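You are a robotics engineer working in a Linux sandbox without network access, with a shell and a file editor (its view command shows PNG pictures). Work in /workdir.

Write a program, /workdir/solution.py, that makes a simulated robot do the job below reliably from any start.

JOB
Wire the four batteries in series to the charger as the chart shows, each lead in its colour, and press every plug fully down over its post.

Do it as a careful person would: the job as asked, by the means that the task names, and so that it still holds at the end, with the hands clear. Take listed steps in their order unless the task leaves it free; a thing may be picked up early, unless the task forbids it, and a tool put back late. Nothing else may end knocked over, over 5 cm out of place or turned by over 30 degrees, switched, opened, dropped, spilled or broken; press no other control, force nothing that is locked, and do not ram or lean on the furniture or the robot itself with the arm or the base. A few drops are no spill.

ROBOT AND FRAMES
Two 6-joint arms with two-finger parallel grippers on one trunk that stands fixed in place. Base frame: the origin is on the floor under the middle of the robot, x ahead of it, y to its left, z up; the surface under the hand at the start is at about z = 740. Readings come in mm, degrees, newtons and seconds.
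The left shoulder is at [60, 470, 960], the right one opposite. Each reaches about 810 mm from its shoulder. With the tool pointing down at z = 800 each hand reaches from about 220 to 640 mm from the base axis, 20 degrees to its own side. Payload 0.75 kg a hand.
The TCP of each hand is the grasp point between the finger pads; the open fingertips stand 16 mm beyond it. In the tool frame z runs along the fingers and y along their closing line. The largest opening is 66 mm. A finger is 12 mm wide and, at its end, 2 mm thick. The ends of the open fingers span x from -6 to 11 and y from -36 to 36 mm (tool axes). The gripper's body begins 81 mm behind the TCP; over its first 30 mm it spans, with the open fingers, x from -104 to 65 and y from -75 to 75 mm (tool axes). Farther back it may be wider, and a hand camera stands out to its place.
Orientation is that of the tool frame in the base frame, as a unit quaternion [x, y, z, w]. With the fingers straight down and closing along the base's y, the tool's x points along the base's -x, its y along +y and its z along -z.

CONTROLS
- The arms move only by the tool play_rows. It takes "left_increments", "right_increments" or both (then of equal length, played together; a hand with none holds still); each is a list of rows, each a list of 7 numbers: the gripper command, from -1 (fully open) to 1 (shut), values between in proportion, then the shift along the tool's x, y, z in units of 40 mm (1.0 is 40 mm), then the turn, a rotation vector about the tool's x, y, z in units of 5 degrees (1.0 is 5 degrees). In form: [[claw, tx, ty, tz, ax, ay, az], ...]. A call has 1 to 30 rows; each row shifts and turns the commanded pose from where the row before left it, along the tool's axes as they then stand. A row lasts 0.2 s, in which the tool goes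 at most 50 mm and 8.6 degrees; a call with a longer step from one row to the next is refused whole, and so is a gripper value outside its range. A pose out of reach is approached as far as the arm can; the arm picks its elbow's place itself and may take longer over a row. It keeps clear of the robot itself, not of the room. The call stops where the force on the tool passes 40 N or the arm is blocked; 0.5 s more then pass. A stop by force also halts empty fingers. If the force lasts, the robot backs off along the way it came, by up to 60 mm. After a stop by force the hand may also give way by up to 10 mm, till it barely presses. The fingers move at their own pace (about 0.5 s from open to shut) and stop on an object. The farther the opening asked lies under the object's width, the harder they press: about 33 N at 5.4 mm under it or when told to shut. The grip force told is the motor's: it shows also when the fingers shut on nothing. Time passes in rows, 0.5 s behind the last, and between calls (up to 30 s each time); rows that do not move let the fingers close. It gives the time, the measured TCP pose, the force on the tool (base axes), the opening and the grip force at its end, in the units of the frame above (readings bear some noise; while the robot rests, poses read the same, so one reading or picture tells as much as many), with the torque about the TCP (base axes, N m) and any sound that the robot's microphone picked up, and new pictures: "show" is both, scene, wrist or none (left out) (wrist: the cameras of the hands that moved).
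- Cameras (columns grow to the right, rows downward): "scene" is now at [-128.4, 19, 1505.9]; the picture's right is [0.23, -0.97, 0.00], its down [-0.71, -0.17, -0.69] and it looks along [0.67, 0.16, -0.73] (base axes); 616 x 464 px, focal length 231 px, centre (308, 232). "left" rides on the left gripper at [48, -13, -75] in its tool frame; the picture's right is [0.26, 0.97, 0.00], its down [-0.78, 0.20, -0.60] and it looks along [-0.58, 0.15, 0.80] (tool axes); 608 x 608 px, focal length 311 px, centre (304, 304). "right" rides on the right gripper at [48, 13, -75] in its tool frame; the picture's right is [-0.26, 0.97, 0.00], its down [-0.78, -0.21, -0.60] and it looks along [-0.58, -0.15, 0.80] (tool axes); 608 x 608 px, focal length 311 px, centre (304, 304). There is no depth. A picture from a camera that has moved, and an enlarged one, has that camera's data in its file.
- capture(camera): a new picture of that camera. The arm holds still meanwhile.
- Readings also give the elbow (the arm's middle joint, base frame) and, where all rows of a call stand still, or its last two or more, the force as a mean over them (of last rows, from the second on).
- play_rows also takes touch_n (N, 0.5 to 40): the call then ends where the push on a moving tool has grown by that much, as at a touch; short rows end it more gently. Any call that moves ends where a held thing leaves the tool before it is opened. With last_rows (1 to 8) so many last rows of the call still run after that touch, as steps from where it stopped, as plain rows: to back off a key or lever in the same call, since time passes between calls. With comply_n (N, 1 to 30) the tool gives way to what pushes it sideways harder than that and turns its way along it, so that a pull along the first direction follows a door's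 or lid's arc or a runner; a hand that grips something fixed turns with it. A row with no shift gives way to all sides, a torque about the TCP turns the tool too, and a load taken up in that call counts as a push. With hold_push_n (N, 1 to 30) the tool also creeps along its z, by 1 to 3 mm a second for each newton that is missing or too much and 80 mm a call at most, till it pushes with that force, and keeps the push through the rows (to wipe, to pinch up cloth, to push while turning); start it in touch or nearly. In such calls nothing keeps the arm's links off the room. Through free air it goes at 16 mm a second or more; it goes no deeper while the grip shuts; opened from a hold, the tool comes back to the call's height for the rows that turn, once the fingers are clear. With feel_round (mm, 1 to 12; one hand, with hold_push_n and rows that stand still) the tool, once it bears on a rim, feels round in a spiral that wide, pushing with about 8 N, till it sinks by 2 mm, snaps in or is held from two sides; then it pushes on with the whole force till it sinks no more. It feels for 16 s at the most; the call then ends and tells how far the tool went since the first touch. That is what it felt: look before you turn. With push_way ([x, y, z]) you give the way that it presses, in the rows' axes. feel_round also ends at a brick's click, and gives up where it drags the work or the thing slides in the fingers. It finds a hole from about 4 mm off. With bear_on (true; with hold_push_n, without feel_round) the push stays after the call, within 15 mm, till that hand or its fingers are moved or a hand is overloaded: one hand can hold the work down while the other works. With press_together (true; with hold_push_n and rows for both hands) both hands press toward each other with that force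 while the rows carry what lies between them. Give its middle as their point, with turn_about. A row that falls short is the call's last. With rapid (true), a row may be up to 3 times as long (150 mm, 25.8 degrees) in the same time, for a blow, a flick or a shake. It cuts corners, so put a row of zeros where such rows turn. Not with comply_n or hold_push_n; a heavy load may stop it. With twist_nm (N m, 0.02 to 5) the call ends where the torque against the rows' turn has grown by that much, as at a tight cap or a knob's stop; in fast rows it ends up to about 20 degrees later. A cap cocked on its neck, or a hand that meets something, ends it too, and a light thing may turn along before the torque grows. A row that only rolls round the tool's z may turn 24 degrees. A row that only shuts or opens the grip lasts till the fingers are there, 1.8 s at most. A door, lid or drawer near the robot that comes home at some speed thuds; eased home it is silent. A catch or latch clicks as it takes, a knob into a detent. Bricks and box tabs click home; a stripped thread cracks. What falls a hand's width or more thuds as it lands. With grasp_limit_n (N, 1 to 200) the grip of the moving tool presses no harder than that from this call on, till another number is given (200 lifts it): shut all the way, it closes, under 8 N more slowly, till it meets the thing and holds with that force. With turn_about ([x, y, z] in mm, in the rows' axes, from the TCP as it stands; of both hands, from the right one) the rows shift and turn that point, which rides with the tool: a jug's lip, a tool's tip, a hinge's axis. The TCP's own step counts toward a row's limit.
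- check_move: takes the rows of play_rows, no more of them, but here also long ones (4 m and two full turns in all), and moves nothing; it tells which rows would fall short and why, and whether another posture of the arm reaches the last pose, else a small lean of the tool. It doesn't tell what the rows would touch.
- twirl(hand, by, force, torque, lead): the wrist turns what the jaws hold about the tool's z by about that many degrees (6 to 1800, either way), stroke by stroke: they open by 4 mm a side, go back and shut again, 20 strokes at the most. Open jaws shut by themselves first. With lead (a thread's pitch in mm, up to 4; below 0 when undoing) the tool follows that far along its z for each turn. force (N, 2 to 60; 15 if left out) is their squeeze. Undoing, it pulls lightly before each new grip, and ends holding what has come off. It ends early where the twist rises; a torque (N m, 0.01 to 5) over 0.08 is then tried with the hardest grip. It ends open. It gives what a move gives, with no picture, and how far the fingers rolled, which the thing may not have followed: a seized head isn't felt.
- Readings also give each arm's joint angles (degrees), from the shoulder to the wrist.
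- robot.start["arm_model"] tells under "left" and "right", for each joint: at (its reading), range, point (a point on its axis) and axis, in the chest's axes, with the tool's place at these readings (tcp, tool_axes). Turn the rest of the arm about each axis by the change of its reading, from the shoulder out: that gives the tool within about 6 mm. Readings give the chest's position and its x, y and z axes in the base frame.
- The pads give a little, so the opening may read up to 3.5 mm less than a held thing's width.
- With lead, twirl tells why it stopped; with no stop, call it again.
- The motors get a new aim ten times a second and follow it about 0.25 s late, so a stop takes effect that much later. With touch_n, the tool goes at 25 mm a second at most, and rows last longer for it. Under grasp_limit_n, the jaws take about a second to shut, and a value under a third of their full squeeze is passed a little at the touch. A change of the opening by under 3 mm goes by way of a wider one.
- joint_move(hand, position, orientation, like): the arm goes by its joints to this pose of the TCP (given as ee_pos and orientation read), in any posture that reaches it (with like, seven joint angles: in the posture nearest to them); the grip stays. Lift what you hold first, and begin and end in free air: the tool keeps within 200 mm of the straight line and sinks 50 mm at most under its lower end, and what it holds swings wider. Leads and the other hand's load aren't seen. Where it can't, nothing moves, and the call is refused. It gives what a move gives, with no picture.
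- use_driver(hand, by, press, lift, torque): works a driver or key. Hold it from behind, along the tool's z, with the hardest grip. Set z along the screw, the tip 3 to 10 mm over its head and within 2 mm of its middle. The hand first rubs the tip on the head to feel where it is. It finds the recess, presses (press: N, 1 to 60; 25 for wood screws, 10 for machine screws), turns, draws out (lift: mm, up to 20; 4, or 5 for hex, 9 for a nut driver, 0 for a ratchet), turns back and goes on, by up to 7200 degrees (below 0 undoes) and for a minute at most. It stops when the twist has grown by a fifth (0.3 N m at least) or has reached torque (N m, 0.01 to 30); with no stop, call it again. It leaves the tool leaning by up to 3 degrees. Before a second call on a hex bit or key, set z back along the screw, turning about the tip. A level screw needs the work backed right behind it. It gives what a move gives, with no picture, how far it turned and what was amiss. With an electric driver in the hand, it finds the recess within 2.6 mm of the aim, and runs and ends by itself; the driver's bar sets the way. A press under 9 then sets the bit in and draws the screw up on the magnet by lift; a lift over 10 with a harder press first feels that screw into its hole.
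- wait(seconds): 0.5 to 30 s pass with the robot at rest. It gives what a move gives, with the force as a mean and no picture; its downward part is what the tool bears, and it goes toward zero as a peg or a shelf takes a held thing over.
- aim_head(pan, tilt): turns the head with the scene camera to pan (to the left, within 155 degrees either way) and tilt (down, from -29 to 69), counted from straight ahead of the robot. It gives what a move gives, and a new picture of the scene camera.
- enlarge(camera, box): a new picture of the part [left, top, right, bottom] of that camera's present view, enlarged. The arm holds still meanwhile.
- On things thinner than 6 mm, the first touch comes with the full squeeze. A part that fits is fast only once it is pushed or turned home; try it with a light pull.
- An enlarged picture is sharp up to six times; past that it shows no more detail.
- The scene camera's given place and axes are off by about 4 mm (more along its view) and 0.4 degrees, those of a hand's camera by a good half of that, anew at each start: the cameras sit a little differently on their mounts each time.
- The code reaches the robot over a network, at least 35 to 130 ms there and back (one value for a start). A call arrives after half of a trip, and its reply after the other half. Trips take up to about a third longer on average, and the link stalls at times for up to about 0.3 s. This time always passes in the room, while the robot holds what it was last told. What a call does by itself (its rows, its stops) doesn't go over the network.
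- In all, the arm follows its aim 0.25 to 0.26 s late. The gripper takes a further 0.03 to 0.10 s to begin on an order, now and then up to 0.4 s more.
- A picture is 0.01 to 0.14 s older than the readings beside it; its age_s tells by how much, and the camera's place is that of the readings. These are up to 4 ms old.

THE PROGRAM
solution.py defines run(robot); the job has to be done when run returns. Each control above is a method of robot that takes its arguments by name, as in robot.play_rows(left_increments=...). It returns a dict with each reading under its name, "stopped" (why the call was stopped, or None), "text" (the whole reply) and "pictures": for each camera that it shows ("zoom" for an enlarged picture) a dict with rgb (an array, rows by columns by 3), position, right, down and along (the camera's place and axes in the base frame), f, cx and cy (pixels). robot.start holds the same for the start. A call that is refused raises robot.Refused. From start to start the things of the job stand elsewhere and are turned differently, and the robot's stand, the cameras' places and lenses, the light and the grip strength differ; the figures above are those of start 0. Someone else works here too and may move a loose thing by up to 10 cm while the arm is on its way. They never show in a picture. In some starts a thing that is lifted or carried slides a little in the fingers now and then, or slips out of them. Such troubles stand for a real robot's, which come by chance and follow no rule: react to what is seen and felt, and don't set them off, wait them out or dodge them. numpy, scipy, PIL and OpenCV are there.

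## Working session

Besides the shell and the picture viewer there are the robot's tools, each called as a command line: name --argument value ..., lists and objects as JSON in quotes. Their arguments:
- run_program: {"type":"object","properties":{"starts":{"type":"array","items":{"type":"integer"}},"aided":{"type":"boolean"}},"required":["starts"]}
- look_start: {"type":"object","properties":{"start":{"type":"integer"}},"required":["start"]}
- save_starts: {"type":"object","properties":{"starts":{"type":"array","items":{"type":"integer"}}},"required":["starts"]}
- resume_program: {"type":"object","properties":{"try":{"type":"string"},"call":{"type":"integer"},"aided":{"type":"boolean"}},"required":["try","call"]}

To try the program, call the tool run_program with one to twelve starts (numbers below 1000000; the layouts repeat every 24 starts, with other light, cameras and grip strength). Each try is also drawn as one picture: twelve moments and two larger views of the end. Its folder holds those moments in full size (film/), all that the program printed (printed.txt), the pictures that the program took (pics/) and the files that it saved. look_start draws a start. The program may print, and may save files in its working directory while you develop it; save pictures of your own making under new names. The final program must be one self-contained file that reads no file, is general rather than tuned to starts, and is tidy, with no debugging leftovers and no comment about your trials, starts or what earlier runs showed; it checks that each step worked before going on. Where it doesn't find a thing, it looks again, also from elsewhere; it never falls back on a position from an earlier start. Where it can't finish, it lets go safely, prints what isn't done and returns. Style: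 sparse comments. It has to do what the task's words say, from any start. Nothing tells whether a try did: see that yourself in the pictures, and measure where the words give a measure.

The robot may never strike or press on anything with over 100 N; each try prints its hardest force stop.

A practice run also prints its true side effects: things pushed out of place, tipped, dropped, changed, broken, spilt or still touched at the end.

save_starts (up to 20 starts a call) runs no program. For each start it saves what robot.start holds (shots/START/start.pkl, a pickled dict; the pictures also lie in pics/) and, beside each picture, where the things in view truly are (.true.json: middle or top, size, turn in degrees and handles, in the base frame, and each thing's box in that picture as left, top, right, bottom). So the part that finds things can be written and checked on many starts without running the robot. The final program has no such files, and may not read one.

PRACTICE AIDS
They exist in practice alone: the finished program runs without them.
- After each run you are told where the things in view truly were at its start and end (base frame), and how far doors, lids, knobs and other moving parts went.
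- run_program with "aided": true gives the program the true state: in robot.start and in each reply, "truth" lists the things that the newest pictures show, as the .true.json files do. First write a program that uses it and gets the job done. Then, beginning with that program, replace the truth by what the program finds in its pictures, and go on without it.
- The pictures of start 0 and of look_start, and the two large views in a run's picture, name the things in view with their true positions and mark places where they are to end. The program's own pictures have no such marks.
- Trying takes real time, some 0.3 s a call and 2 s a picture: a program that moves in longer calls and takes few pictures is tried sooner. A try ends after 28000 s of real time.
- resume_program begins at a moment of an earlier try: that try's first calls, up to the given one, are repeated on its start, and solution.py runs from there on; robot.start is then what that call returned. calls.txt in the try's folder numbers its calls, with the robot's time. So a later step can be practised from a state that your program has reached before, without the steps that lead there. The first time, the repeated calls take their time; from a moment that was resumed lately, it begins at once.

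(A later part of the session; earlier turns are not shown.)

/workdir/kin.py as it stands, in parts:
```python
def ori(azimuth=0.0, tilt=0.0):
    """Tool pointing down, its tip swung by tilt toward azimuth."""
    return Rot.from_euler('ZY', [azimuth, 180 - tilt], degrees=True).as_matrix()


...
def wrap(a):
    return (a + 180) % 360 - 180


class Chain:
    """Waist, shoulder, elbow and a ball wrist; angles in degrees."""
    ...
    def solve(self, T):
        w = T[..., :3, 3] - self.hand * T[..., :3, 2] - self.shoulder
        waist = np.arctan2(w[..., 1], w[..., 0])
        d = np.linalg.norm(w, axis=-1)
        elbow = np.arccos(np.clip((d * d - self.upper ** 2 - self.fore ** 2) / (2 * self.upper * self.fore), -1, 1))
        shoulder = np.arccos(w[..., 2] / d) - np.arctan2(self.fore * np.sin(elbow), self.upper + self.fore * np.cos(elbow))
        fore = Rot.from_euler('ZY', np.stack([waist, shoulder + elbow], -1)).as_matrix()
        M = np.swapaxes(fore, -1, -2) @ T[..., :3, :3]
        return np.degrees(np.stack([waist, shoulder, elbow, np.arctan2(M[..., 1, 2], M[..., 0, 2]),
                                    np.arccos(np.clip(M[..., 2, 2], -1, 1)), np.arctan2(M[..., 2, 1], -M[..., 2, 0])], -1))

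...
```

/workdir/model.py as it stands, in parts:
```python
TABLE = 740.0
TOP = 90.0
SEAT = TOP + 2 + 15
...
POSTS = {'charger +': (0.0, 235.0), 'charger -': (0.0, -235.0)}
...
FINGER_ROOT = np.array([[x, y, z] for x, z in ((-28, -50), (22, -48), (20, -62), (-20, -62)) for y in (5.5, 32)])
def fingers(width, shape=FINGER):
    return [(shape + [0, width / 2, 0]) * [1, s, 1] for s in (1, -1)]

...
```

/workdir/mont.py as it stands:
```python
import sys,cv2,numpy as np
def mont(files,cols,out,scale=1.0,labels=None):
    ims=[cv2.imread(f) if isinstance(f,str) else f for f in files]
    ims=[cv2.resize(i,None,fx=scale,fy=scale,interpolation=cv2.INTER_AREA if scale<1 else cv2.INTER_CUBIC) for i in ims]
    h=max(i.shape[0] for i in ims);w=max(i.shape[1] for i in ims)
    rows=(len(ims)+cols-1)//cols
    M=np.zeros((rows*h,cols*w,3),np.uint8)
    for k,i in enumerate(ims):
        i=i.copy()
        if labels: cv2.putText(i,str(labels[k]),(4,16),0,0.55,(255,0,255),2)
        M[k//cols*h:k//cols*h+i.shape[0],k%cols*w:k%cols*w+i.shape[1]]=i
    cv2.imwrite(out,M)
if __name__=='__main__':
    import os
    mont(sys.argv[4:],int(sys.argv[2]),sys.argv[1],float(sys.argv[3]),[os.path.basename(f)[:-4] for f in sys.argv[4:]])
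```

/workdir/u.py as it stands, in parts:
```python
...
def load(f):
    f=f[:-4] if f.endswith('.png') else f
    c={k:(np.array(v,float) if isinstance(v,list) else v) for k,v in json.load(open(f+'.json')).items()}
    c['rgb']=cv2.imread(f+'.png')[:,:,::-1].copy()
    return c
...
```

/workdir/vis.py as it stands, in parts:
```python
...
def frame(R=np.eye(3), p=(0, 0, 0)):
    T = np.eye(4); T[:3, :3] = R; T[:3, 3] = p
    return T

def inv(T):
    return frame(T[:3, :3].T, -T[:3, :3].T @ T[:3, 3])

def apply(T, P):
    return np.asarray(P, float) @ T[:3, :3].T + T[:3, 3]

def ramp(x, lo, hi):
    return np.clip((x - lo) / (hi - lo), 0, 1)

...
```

View /workdir/viz/a.png

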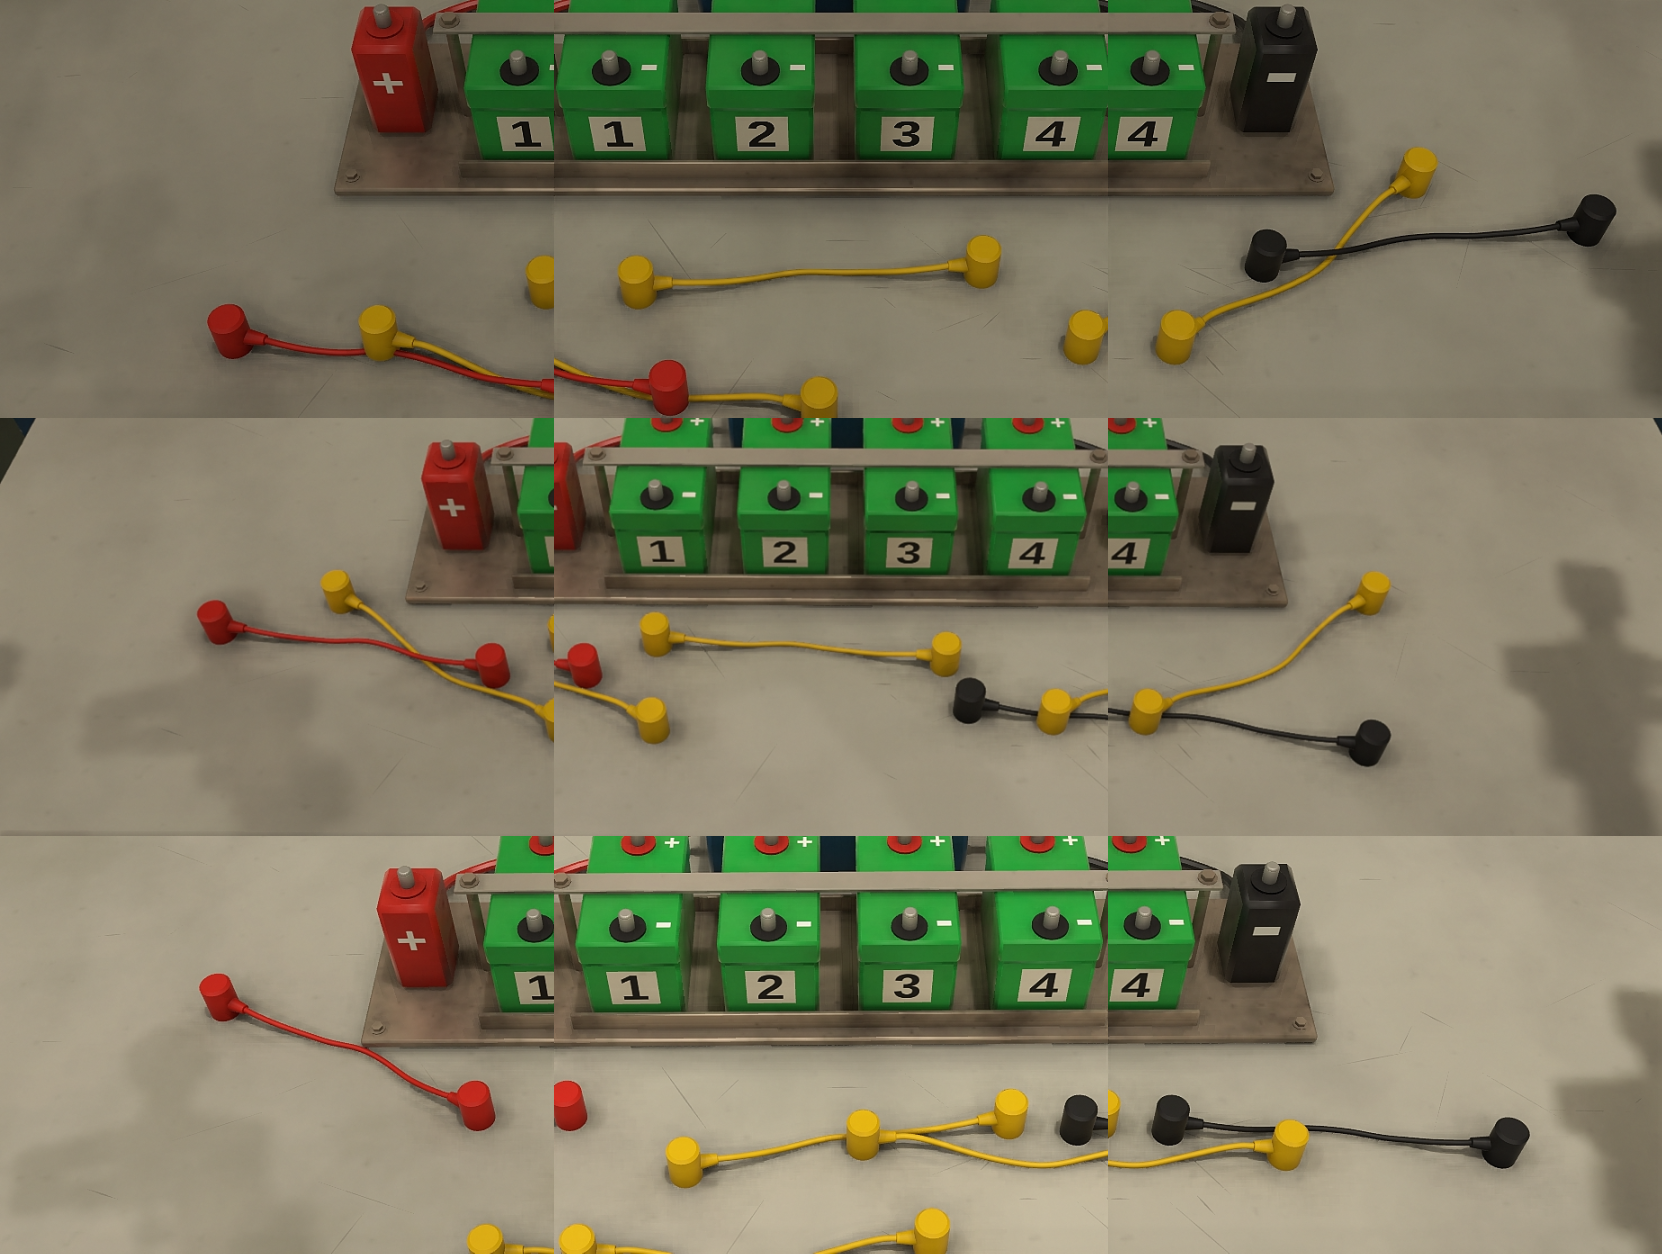

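```bash
cd /workdir && ls runs/002_start1/pics | grep png; cat runs/002_start1/calls.txt; python3 -c "
import pickle,pprint
s=pickle.load(open('shots/0/start.pkl','rb'))
pprint.pprint(s['arm_model']['left'],width=200,compact=True); print(s.keys())"
```

```text
000_left.png
000_right.png
000_scene.png
{'at': [52.3, 18.15, 0.01, 67.74, 0.12, 94.99, 52.12],
 'axis': [[0.0, 0.0, -1.0], [0.7913, 0.6115, 0.0], [0.0, 0.0, 0.0], [0.7913, 0.6115, 0.0], [-0.6099, 0.7892, -0.0718], [0.7914, 0.6113, -0.002], [0.0109, -0.0108, 0.9999]],
 'point': [[60.0, 470.0, -48.0], [60.0, 470.0, 0.0], [60.0, 470.0, 0.0], [151.7, 351.3, 266.5], [273.7, 193.4, 280.9], [334.7, 114.5, 288.1], [333.6, 115.7, 183.3]],
 'range': [[-175.0, 175.0], [-104.0, 70.0], [0.0, 0.0], [2.0, 178.0], [-175.0, 175.0], [-105.0, 126.0], [-175.0, 175.0]],
 'slides': [False, False, False, False, False, False, False],
 'tcp': [332.6, 116.7, 88.4],
 'tool_axes': [[-0.9999, 0.0026, 0.0101], [0.0027, 0.9999, 0.0108], [-0.0101, 0.0108, -0.9999]]}
dict_keys(['stopped', 'text', 'clock', 'left_ee_pos', 'left_orientation', 'left_ft_force', 'left_wrist_torque', 'left_width', 'left_grasp_force', 'left_joint angles', 'left_elbow', 'right_ee_pos', 'right_orientation', 'right_ft_force', 'right_wrist_torque', 'right_width', 'right_grasp_force', 'right_joint angles', 'right_elbow', 'chest position', 'chest axes', 'head pan, tilt', 'pictures', 'arm_model'])cat: runs/002_start1/calls.txt: No such file or directory
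```

```bash
cd /workdir && ls viz pics | head -80; for d in runs/00[4-6]*; do echo $d; grep -c . $d/calls.txt; ls $d/pics | grep zoom.png; done
```

```text
pics:

viz:
a.png
b.png
runs/004_start0
60
002_zoom.png
065_zoom.png
066_zoom.png
068_zoom.png
runs/005_start0
108
005_zoom.png
006_zoom.png
007_zoom.png
008_zoom.png
runs/006_start1
66
```

```bash
cd /workdir && python3 mont.py viz/a.png 4 0.5 runs/004_start0/pics/*zoom.png runs/005_start0/pics/*zoom.png
```

```text
(no output)
```

View /workdir/viz/a.png

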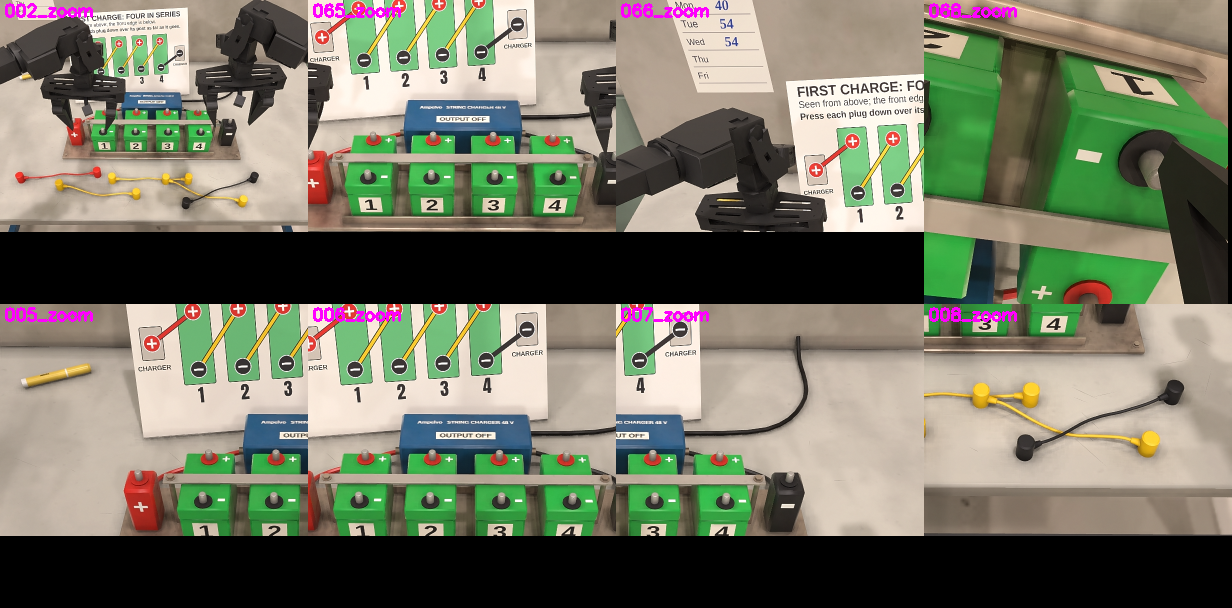

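```bash
cd /workdir && sed -i 's/^TOP = 90.0/TOP = 93.0/' model.py && cat > plan.py <<'E'

def lattice(x0, x1, y0, y1, z0, z1, step=26):
    axes = [np.linspace(a, b, int(np.ceil((b - a) / step)) + 1) for a, b in ((x0, x1), (y0, y1), (z0, z1))]
    return np.stack(np.meshgrid(*axes), -1).reshape(-1, 3)


OPEN = 46.0
TIPS = np.vstack([P[:4] * (1 - t) + P[4:] * t for P in fingers(OPEN) + fingers(21) for t in (0, 0.3)])
BODY = np.vstack([P[:4] * (1 - t) + P[4:] * t for P in fingers(OPEN) for t in (0.65, 1)] + fingers(OPEN, FINGER_ROOT)
                 + [lattice(-15, 15, -75, 75, -76, -76), lattice(35, 65, -30, 30, -78, -78),
                    lattice(65, 65, -30, 30, -110, -110), lattice(-115, -60, -21, 21, -95, -95),
                    lattice(-115, -115, -21, 21, -135, -135)])
BLOCKS = np.array([[-56, 56, -177, 177, 0, TOP], [-10, 10, -205, 205, 0, TOP + 5], [-23, 23, 214, 256, 0, TOP],
                   [-23, 23, -256, -214, 0, TOP], [-72, 72, -276, 276, 0, 4], [-66, 66, -190, 190, 0, 19],
                   [110, 260, -125, 125, 0, 85]])


def turned(azimuth, p=(0, 0, 0)):
    return frame(Rot.from_euler('z', azimuth, degrees=True).as_matrix(), p)


def heading(v):
    return np.degrees(np.arctan2(v[..., 1], v[..., 0]))


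def seat(post, boot=0.0):
    """A plug that is home on a post, in the rack's frame."""
    return turned(boot, (*POSTS[post], SEAT))


def room(P, rack, balls):
    """Distance of points from the table, the rack and the balls (x, y, z, radius)."""
    Q = apply(inv(rack), P)
    d = Q[..., 2].copy()
    for block in BLOCKS:
        out = np.maximum(block[::2] - Q, Q - block[1::2])
        d = np.minimum(d, np.linalg.norm(np.maximum(out, 0), axis=-1) + np.minimum(out.max(-1), 0))
    for ball in balls:
        d = np.minimum(d, np.linalg.norm(P - ball[:3], axis=-1) - ball[3])
    return d


def risk(chain, hands, rack, balls):
    """Cost of hand poses: it grows near joint limits and obstacles."""
    margin = chain.margin(hands)
    cost = np.where(margin > 0, 3 * ramp(margin, 14, 0) ** 2, np.inf)
    ok = margin > 0
    if ok.any():
        T = hands[ok]
        balls = [b for b in balls if np.linalg.norm(T[:, :3, 3] - b[:3], axis=1).min() < 190]
        for P, least, enough in ((TIPS, -1, 5), (BODY, 4, 20)):
            d = room(P @ np.swapaxes(T[:, :3, :3], 1, 2) + T[:, None, :3, 3], rack, balls).min(1)
            cost[ok] += np.where(d > least, 4 * ramp(d, enough, least) ** 2, np.inf)
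    return cost


def grips():
    """Ways to hold a plug: the fingers' frame in the plug's (x along its boot), and their cost."""
    frames, costs = [], []
    for azimuth in range(0, 360, 10):
        aside = abs(wrap(2 * azimuth)) / 2
        height, depth = (3, 7) if aside <= 30 else (9, 11)
        for tilt in range(-30, 66, 5):
            R = ori(azimuth, tilt)
            frames.append(frame(R, [0, 0, height] - depth * R[:, 2]))
            costs.append(((tilt - 30) / 22) ** 2 + ((aside / 40) ** 2 if aside <= 30 else 4))
    return np.array(frames), np.array(costs)


GRIPS, GRIP_COST = grips()
E
cat > t3.py <<'E'
import pickle,time
exec(''.join(open(f).read() for f in ('vis.py','model.py','kin.py','plan.py')))
np.set_printoptions(precision=1, suppress=True, linewidth=220)
s=pickle.load(open('shots/0/start.pkl','rb'))
chest=frame(np.array(s['chest axes']).T,s['chest position'])
K={h:Chain(s['arm_model'][h],chest) for h in ('left','right')}
import sys
rack=frame(p=(float(sys.argv[1]),0,740))
GP=[(a,t) for a in range(0,360,10) for t in range(-30,66,5)]
def swept(q0,q1,T0,T1):
    rough=(q1[...,0]-q0[...,0])-(q1[...,5]-q0[...,5])
    return rough+wrap(heading(T1[...,:3,1])-heading(T0[...,:3,1])-rough)
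for first,second,arm,azs in (('1 -','2 +','left',range(-190,-100,15)),('2 -','3 +','right',range(-190,-100,15)),('3 -','4 +','right',range(-190,-100,15)),('charger +','1 +','left',range(-270,-140,15)),('4 -','charger -','right',range(-190,-100,15)),('charger -','4 -','right',range(-190,-60,15))):
    A=apply(rack,[*POSTS[first],SEAT]);Bp=apply(rack,[*POSTS[second],SEAT])
    balls=[np.array([*apply(rack,[*POSTS[n],SEAT+2]),17]) for n in POSTS if n!=second]
    phis=np.arange(-180,180,15)
    place=np.array([rack@seat(second,p) for p in phis])[:,None]@GRIPS[None]
    t=time.time();pc=risk(K[arm],place.reshape(-1,4,4),rack,balls).reshape(len(phis),-1)
    qp=K[arm].solve(place)
    print(first,second,arm,round(time.time()-t,2))
    for az in azs:
        out=''
        for beta in (10,35,55,70,90):
            b=np.radians(beta);c=A+185*np.array([np.cos(np.radians(az)),np.sin(np.radians(az)),0]);c[2]=740+15*np.cos(b)+11*np.sin(b)
            P=frame(Rot.from_euler('ZY',[az+180,-beta],degrees=True).as_matrix(),c)
            g=P@GRIPS;gc=risk(K[arm],g,rack,balls)+GRIP_COST
            qg=K[arm].solve(g)
            c0=heading(A-c);c1=heading(A-Bp);rel=wrap(phis-c1)
            nat=wrap(c1-c0)+rel
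            sw=swept(qg[None],qp,g[None],place)
            side=np.sign(wrap(c1-c0))
            tot=gc[None]+pc+np.where(abs(sw-nat[:,None])<150,0,np.inf)+(((rel-side*55)/45)**2)[:,None]
            i,j=np.unravel_index(tot.argmin(),tot.shape)
            out+=' | %4.1f g%3d t%3d ph%4d r%4d'%(tot[i,j],*GP[j],phis[i],qg[j,5])
        print('  %4d'%az,out)
E
python3 t3.py 565
```

```text
Traceback (most recent call last):
  File "/workdir/t3.py", line 19, in <module>
    qp=K[arm].solve(place)
  File "<string>", line 285, in solve
  File "scipy/spatial/transform/_rotation.pyx", line 1428, in scipy.spatial.transform._rotation.Rotation.from_euler
  File "scipy/spatial/transform/_rotation.pyx", line 541, in scipy.spatial.transform._rotation._format_angles
ValueError: Expected `angles` to be at most 2-dimensional with width equal to number of axes specified, got (24, 720, 2) for shape
```

```bash
cd /workdir && python3 - <<'E'
s=open('kin.py').read()
s=s.replace("""        fore = Rot.from_euler('ZY', np.stack([waist, shoulder + elbow], -1)).as_matrix()
        M = np.swapaxes(fore, -1, -2) @ T[..., :3, :3]
""","""        back = Rot.from_euler('ZY', np.stack([waist, shoulder + elbow], -1).reshape(-1, 2)).inv().as_matrix()
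        M = back.reshape(T[..., :3, :3].shape) @ T[..., :3, :3]
""")
open('kin.py','w').write(s)
E
python3 t3.py 565
```

```text
1 - 2 + left 0.24
  -190  |  0.5 g170 t 35 ph 165 r 160 |  0.4 g170 t 35 ph 165 r 144 |  0.4 g170 t 35 ph 165 r 108 |  0.6 g180 t 35 ph 165 r  47 |  5.2 g180 t 50 ph 165 r  33
  -175  |  0.4 g170 t 35 ph 165 r 146 |  0.4 g170 t 35 ph 165 r 127 |  0.4 g170 t 35 ph 165 r  98 |  0.5 g180 t 35 ph 165 r  58 |  5.2 g180 t 50 ph 165 r  49
  -160  |  0.4 g170 t 35 ph 165 r 131 |  0.4 g170 t 35 ph 165 r 112 |  0.4 g170 t 35 ph 165 r  90 |  0.5 g180 t 35 ph 165 r  62 |  5.2 g180 t 50 ph 165 r  56
  -145  |  0.5 g180 t 35 ph 165 r 111 |  0.4 g170 t 35 ph 165 r  98 |  0.4 g170 t 35 ph 165 r  83 |  0.5 g180 t 40 ph 165 r  66 |  5.6 g180 t 50 ph 165 r  60
  -130  |  0.9 g190 t 35 ph 150 r  89 |  0.9 g190 t 35 ph 150 r  66 |  1.6 g190 t 40 ph 150 r  57 |  4.4 g190 t 45 ph 150 r  54 |  inf g  0 t-30 ph-180 r-113
  -115  |  6.6 g230 t 35 ph 120 r  14 |  2.4 g210 t 40 ph 135 r  30 |  7.2 g220 t 45 ph 135 r  12 | 14.4 g220 t 55 ph 135 r  13 |  inf g  0 t-30 ph-180 r-120
2 - 3 + right 0.23
  -190  | 11.0 g 10 t 35 ph  60 r  97 |  9.6 g340 t-30 ph-135 r  92 |  9.8 g340 t-30 ph-135 r 111 | 11.5 g350 t-30 ph-150 r 111 |  inf g  0 t-30 ph-180 r 106
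  -175  |  6.5 g340 t 35 ph  90 r 115 |  8.7 g 10 t-30 ph-165 r  52 |  8.2 g 10 t-30 ph-165 r  72 |  8.8 g 10 t-30 ph-165 r  91 |  inf g  0 t-30 ph-180 r 127
  -160  |  5.4 g330 t 35 ph  90 r 123 |  7.2 g290 t 35 ph 135 r 165 |  7.8 g130 t 45 ph-120 r 168 |  8.8 g 10 t-30 ph-165 r  95 |  inf g  0 t-30 ph-180 r 147
  -145  |  4.7 g260 t 35 ph 165 r 142 |  8.2 g 10 t-30 ph-165 r  16 |  5.9 g130 t 40 ph-120 r 154 |  9.4 g 10 t-30 ph-165 r 106 |  inf g  0 t-30 ph-180 r 167
  -130  |  1.2 g200 t 30 ph-165 r 163 |  4.0 g210 t 30 ph-180 r 171 |  1.5 g160 t 35 ph-135 r 159 |  3.2 g170 t 45 ph-150 r 151 |  inf g  0 t-30 ph-180 r-178
  -115  |  4.1 g230 t 35 ph-180 r 133 |  0.7 g210 t 35 ph-180 r 151 |  1.0 g200 t 40 ph-180 r 157 |  1.5 g170 t 35 ph-150 r  95 |  6.2 g180 t 50 ph-165 r  58
3 - 4 + right 0.65
  -190  |  3.7 g340 t 30 ph 105 r 122 |  4.6 g  0 t-15 ph-165 r  89 |  4.6 g  0 t-15 ph-165 r 113 |  5.2 g  0 t-20 ph-180 r 123 |  inf g  0 t-30 ph-180 r 130
  -175  |  3.1 g330 t 35 ph 120 r 132 |  4.6 g  0 t-15 ph-165 r  77 |  4.6 g  0 t-15 ph-165 r 119 |  5.2 g  0 t-20 ph-180 r 135 |  inf g  0 t-30 ph-180 r 147
  -160  |  3.1 g330 t 35 ph 120 r 138 |  4.6 g  0 t-15 ph-165 r  59 |  4.6 g  0 t-15 ph-165 r 133 |  6.0 g 10 t-20 ph-180 r 139 |  inf g  0 t-30 ph-180 r 165
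  -145  |  2.9 g210 t 20 ph-180 r 169 |  5.3 g 10 t-20 ph-180 r  17 |  3.3 g150 t 40 ph-165 r 156 |  8.7 g160 t 50 ph-180 r 144 |  inf g  0 t-30 ph-180 r 177
  -130  |  0.4 g200 t 25 ph-180 r 159 |  0.4 g180 t 20 ph-180 r 161 |  0.5 g180 t 40 ph-165 r 161 |  2.5 g170 t 35 ph-180 r  61 |  inf g  0 t-30 ph-180 r-177
  -115  |  0.6 g190 t 20 ph-180 r 146 |  0.0 g180 t 30 ph-180 r 144 |  0.1 g170 t 30 ph-180 r 109 |  0.1 g180 t 30 ph-180 r  46 |  5.2 g180 t 50 ph 165 r  44
charger + 1 + left 0.47
  -270  |  0.5 g200 t 30 ph  75 r-126 |  0.5 g200 t 30 ph  75 r-106 |  0.5 g190 t 30 ph  90 r -80 |  0.8 g180 t 35 ph  90 r -61 | 12.0 g180 t 50 ph 165 r -57
  -255  |  0.5 g200 t 30 ph  75 r-140 |  0.5 g200 t 30 ph  75 r-118 |  0.5 g190 t 30 ph  90 r -85 |  0.8 g180 t 35 ph  90 r -59 | 12.0 g180 t 50 ph 165 r -52
  -240  |  5.1 g340 t-15 ph 150 r  59 |  5.3 g  0 t-15 ph 135 r  87 |  5.3 g  0 t-15 ph 135 r 135 |  6.0 g  0 t-20 ph 135 r 150 |  inf g  0 t-30 ph-180 r 160
  -225  |  5.1 g340 t-15 ph 150 r  38 |  4.1 g110 t 35 ph 165 r 152 |  6.0 g 10 t-15 ph 120 r 139 |  8.6 g 10 t-25 ph 120 r 146 |  inf g  0 t-30 ph-180 r 178
  -210  |  3.2 g210 t 25 ph 165 r 170 |  3.8 g150 t 20 ph 165 r 171 |  2.9 g160 t 40 ph-180 r 149 |  8.9 g160 t 45 ph-165 r  82 |  inf g  0 t-30 ph-180 r-177
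  -195  |  0.4 g200 t 25 ph 165 r 159 |  0.1 g170 t 25 ph 165 r 155 |  1.0 g160 t 35 ph 165 r 117 |  2.5 g170 t 40 ph-180 r  62 |  inf g  0 t-30 ph-180 r 176
  -180  |  0.0 g180 t 30 ph 165 r 155 |  0.0 g180 t 30 ph 165 r 137 |  0.1 g170 t 30 ph 165 r  92 |  0.0 g180 t 30 ph 165 r  32 |  5.3 g180 t 50 ph-165 r  30
  -165  |  0.0 g180 t 30 ph 165 r 140 |  0.0 g180 t 30 ph 165 r 117 |  0.0 g180 t 30 ph 165 r  77 |  0.0 g180 t 30 ph 165 r  48 |  5.3 g180 t 50 ph-165 r  46
  -150  |  0.1 g190 t 25 ph 165 r 114 |  0.0 g180 t 30 ph 165 r 100 |  0.0 g180 t 30 ph 165 r  72 |  0.0 g180 t 30 ph 165 r  55 |  5.3 g180 t 50 ph-165 r  54
4 - charger - right 1.91
  -190  |  0.7 g340 t 20 ph 150 r 123 |  0.8 g350 t 15 ph 150 r 144 |  2.3 g  0 t  0 ph 165 r 142 |  5.2 g  0 t-20 ph 165 r 138 | 30.2 g180 t 50 ph -60 r -52
  -175  |  0.7 g340 t 20 ph 150 r 121 |  0.8 g350 t 15 ph 150 r 158 |  2.3 g  0 t  0 ph 165 r 159 |  5.2 g  0 t-20 ph 165 r 154 | 30.2 g180 t 50 ph -60 r -39
  -160  |  0.7 g330 t 30 ph 150 r 148 |  4.0 g  0 t  0 ph 165 r 146 |  4.0 g150 t 50 ph-180 r 164 |  6.5 g160 t 60 ph-165 r 164 |  8.6 g180 t 60 ph-120 r -48
  -145  |  1.3 g210 t 15 ph 165 r 162 |  2.3 g150 t 20 ph 165 r 163 |  1.1 g160 t 45 ph-180 r 154 |  3.1 g170 t 60 ph-180 r 159 |  inf g  0 t-30 ph-180 r-179
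  -130  |  0.1 g190 t 25 ph 165 r 159 |  0.0 g180 t 30 ph 165 r 154 |  0.3 g170 t 40 ph 165 r 131 |  0.8 g170 t 35 ph 165 r  52 |  8.1 g180 t 60 ph 165 r  47
  -115  |  0.0 g180 t 30 ph 165 r 150 |  0.0 g180 t 30 ph 165 r 131 |  0.1 g170 t 30 ph 165 r  93 |  0.0 g180 t 30 ph 165 r  40 |  2.9 g180 t 50 ph-180 r  38
charger - 4 - right 1.69
  -190  |  0.0 g180 t 30 ph-120 r-145 |  0.0 g180 t 30 ph-120 r-123 |  0.0 g180 t 30 ph-120 r -79 |  0.0 g180 t 30 ph-120 r -43 |  3.0 g180 t 50 ph-120 r -42
  -175  |  0.1 g180 t 25 ph-120 r-158 |  0.0 g180 t 30 ph-120 r-145 |  0.2 g190 t 35 ph-120 r-110 |  0.4 g180 t 35 ph-120 r -36 |  4.5 g180 t 55 ph-165 r -34
  -160  |  0.7 g150 t 25 ph-120 r-160 |  0.6 g200 t 25 ph-120 r-162 |  0.7 g190 t 45 ph-120 r-155 |  3.1 g190 t 55 ph-135 r-138 |  inf g  0 t-30 ph-180 r-177
  -145  |  1.2 g 30 t 25 ph -90 r-146 |  4.1 g250 t 30 ph-135 r-153 |  2.6 g200 t 45 ph-120 r-168 |  7.9 g200 t 60 ph-135 r-153 |  inf g  0 t-30 ph-180 r 176
  -130  |  1.1 g 30 t 25 ph -90 r-136 |  1.4 g 10 t  5 ph-120 r-154 |  2.9 g350 t -5 ph-105 r-151 |  5.8 g  0 t-20 ph-120 r-163 |  4.2 g180 t 55 ph-165 r  41
  -115  |  1.1 g 30 t 25 ph -90 r-134 |  1.3 g 20 t 15 ph -90 r-156 |  2.3 g  0 t  0 ph-120 r-149 |  5.2 g  0 t-20 ph-120 r-145 |  inf g  0 t-30 ph-180 r-154
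  -100  |  1.1 g 30 t 25 ph -90 r-135 |  1.3 g 20 t 15 ph -90 r-146 |  2.3 g  0 t  0 ph-120 r-136 |  5.2 g  0 t-20 ph-120 r-133 |  inf g  0 t-30 ph-180 r-139
   -85  |  1.3 g 20 t 15 ph -90 r-127 |  1.5 g  0 t  5 ph-105 r-120 |  3.2 g 10 t -5 ph-120 r-135 |  5.9 g  0 t-20 ph-120 r-124 |  inf g  0 t-30 ph-180 r-127
   -70  |  2.7 g  0 t  0 ph-120 r-109 |  5.2 g 20 t-15 ph-120 r-136 |  8.6 g 20 t-25 ph-120 r-139 | 30.5 g200 t 45 ph 105 r  39 |  inf g  0 t-30 ph-180 r-114
```

```bash
cd /workdir && for i in 2_scene 3_zoom 4_zoom 5_zoom; do python3 -c "
import json;j=json.load(open('runs/012_start19/pics/00$i.json'));print({k:j[k] for k in j if k in('f','cx','cy','position','along')}, [k for k in j])"; done; python3 - <<'E'
import json,glob
for f in sorted(glob.glob('/workdir/shots/*/pics/000_scene.json'))[:24]:
    j=json.load(open(f));print(j['f'],j['position'],end='; ')
E
cat runs/011_start0/printed.txt | head -60
```

```text
{'position': [-129.1, 0.1, 1501.3], 'along': [0.6435, 0.0008, -0.7655], 'f': 313.6, 'cx': 308.0, 'cy': 232.0} ['position', 'right', 'down', 'along', 'f', 'cx', 'cy', 'age_s']
{'position': [-129.1, 0.1, 1501.3], 'along': [0.6435, 0.0008, -0.7655], 'f': 1609.7, 'cx': 821.3, 'cy': 190.9} ['position', 'right', 'down', 'along', 'f', 'cx', 'cy', 'age_s']
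{'position': [-129.1, 0.1, 1501.3], 'along': [0.6435, 0.0008, -0.7655], 'f': 1609.7, 'cx': 308.0, 'cy': 190.9} ['position', 'right', 'down', 'along', 'f', 'cx', 'cy', 'age_s']
{'position': [-129.1, 0.1, 1501.3], 'along': [0.6435, 0.0008, -0.7655], 'f': 1609.7, 'cx': -205.3, 'cy': 190.9} ['position', 'right', 'down', 'along', 'f', 'cx', 'cy', 'age_s']
231.3 [-128.4, 19.0, 1505.9]; 232.0 [-139.8, -4.8, 1488.5]; 317.6 [-125.9, 1.2, 1506.3]; 304.3 [-130.5, -3.9, 1499.6]; 284.9 [-138.0, -11.1, 1491.2]; 247.0 [-129.3, -12.8, 1502.6]; 281.5 [-126.7, -8.7, 1505.8]; 264.8 [-136.1, 10.1, 1493.2]; 296.6 [-127.7, 6.8, 1503.8]; 248.8 [-139.6, 0.4, 1488.6]; 252.7 [-123.5, -1.2, 1510.5]; 313.6 [-124.7, -3.5, 1508.5]; 242.0 [-121.8, -5.8, 1514.4]; 253.7 [-136.3, 6.3, 1492.4]; 316.3 [-130.5, 6.3, 1499.6]; 236.1 [-138.4, 4.5, 1489.9]; 269.2 [-135.9, 8.4, 1493.2]; 293.9 [-127.6, -5.4, 1503.8]; 246.1 [-129.6, -4.5, 1500.7]; 250.0 [-131.7, -13.1, 1499.2]; 248.2 [-142.0, -4.6, 1486.5]; 233.3 [-133.9, 0.2, 1494.9]; 293.0 [-135.1, -3.6, 1493.6]; 294.2 [-128.9, -7.3, 1502.0]; tips [-0.9  0.3  0.9] [[124.6 190. ]
 [138.  211. ]] 0.15372390681179945
   plug [410.3 369.1 754.5] [95. 97.] 0.18 in fingers [32.7  5.9 49. ] [-30.   -0.6 -48.8]
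   plug [410.2 369.5 754.6] [ 97. 100.] 0.21 in fingers [14.9  0.9 32.5] [-29.6  -0.7 -49. ]
   plug [409.6 370.3 755. ] [110. 112.] 0.24 in fingers [ 2.7 -0.3  8.9] [-29.4  -0.2 -49.2]
shut left t 30.2 p [408.8 373.5 764.1]  F [ 1.  -0.6  0.1] w 21.1 33.2 
   plug [411.  371.4 756.3] [ 78.2 112. ] 0.27 in fingers [2.6 1.5 7.2] [-27.4   1.6 -50.3]
   foot [ 2.2 12.6 32.8] lean [ 2. -2.] n 108 0.23 H [2.5 2.2 7.9] [-28.5   1.4 -49.7] F [-12.7   3.2   0. ] p [557.9 236.  894. ]  
   foot [ 0.8 -0.4 29.9] lean [-0.8 -2.1] n 150 0.24 H [2.6 2.2 7.5] [-30.2   1.5 -48.7] F [15.7 -4.9 -2. ] p [555.5 223.3 891. ]  
   foot [ 0.4 -1.2 20.6] lean [-0.2  0.4] n 125 0.25 H [2.2 2.  7.9] [-30.    1.6 -48.8] F [ 1.9 -1.2  2.5] p [556.2 224.2 882.1]  
   foot [ 0.3  0.2 19.5] lean [0.6 1.2] n 114 0.25 H [2.4 2.1 8. ] [-29.    1.5 -49.4] F [-4.2  1.3 -1.8] p [555.8 225.3 881.4]  
     0 red plug [553.0, 221.0, 871.0] -115.0 1
     1 red plug [468.0, 154.0, 753.0] 17.0 90
   foot [-1.4 -1.3 14.7] lean [1.  1.3] n 103 0.30 H [2.5 1.8 7.9] [-27.7   1.5 -50.1] F [ 5.8 -1.  -0.3] p [554.4 223.7 876.2]  
   foot [-0.7 -1.6 14.5] lean [0.7 1.7] n 106 0.28 H [2.4 1.8 7.5] [-27.5   1.3 -50.3] F [1.4 0.  1.2] p [555.1 223.7 875.7]  
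   foot [ 0.1 -1.9 14.1] lean [0.6 2. ] n 107 0.29 H [2.6 2.  7.9] [-27.3   1.4 -50.4] F [ 1.7 -0.1  1.7] p [555.6 223.4 875.7]  
   foot [ 0.9 -2.2 13.5] lean [0.5 2.4] n 111 0.28 H [2.4 2.2 8.1] [-26.8   1.4 -50.6] F [ 3.  -0.6  3.2] p [556.5 223.5 875.2]  
   foot [ 0.7 -2.5 11.8] lean [0.4 3.8] n 106 0.27 H [2.8 1.8 7.8] [-25.8   1.2 -51.2] F [-0.4  1.1  6.2] p [556.6 223.5 873.5]  
   foot [ 0.7 -2.4 11.4] lean [0.4 4.8] n 104 0.25 H [2.6 1.9 7.9] [-24.8   1.  -51.6] F [-4.   3.1  7.5] p [557.  224.1 873.1]  
   foot [-0.3 -1.7  6.7] lean [0.6 4.5] n 102 0.26 H [2.7 2.1 8.3] [-25.1   1.1 -51.5] F [-0.5  0.7  5.6] p [555.9 225.2 868.3]  
   foot [-0.4 -2.1  5.5] lean [0.2 4.4] n 111 0.25 H [2.2 2.  8.7] [-25.3   0.9 -51.4] F [-1.5  3.1  7.7] p [556.  225.3 867.1]  
   foot [-0.3 -2.2  4.2] lean [-0.1  4.2] n 110 0.27 H [2.2 2.  8.7] [-25.6   0.8 -51.2] F [-1.2  1.9 10.1] p [556.  225.2 865.9]  
   foot [-0.5 -1.8  3.6] lean [-0.1  3.9] n 110 0.25 H [1.9 2.2 8.3] [-25.9   0.9 -51.1] F [-1.   2.4 12.6] p [556.  225.4 864.8]  
   foot [-0.5 -2.  -0.7] lean [-0.   3.2] n 112 0.28 H [2.1 1.7 8.8] [-26.4   1.1 -50.8] F [-1.4  3.3 13.9] p [556.3 225.2 860.7]  
   foot [-0.4 -1.7 -0.7] lean [-0.1  3. ] n 115 0.25 H [2.1 1.6 8.7] [-26.7   1.3 -50.7] F [-9.7  6.6 16. ] p [556.4 225.2 860.5]  
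   foot [-0.5 -2.1 -0.8] lean [0.2 3.8] n 115 0.26 H [2.2 1.8 8.6] [-26.1   1.4 -51. ] F [-3.5  4.8 21.3] p [556.6 225.2 860.2]  
   foot [-0.2 -2.1 -1.2] lean [0.4 3.6] n 164 0.29 H [2.  1.7 8.7] [-26.5   0.9 -50.8] F [-0.8 -0.7  0.4] p [556.2 225.3 860.6]  
     0 red plug [553.0, 221.0, 850.0] -114.0 0
     1 red plug [468.0, 154.0, 753.0] 17.0 90
```

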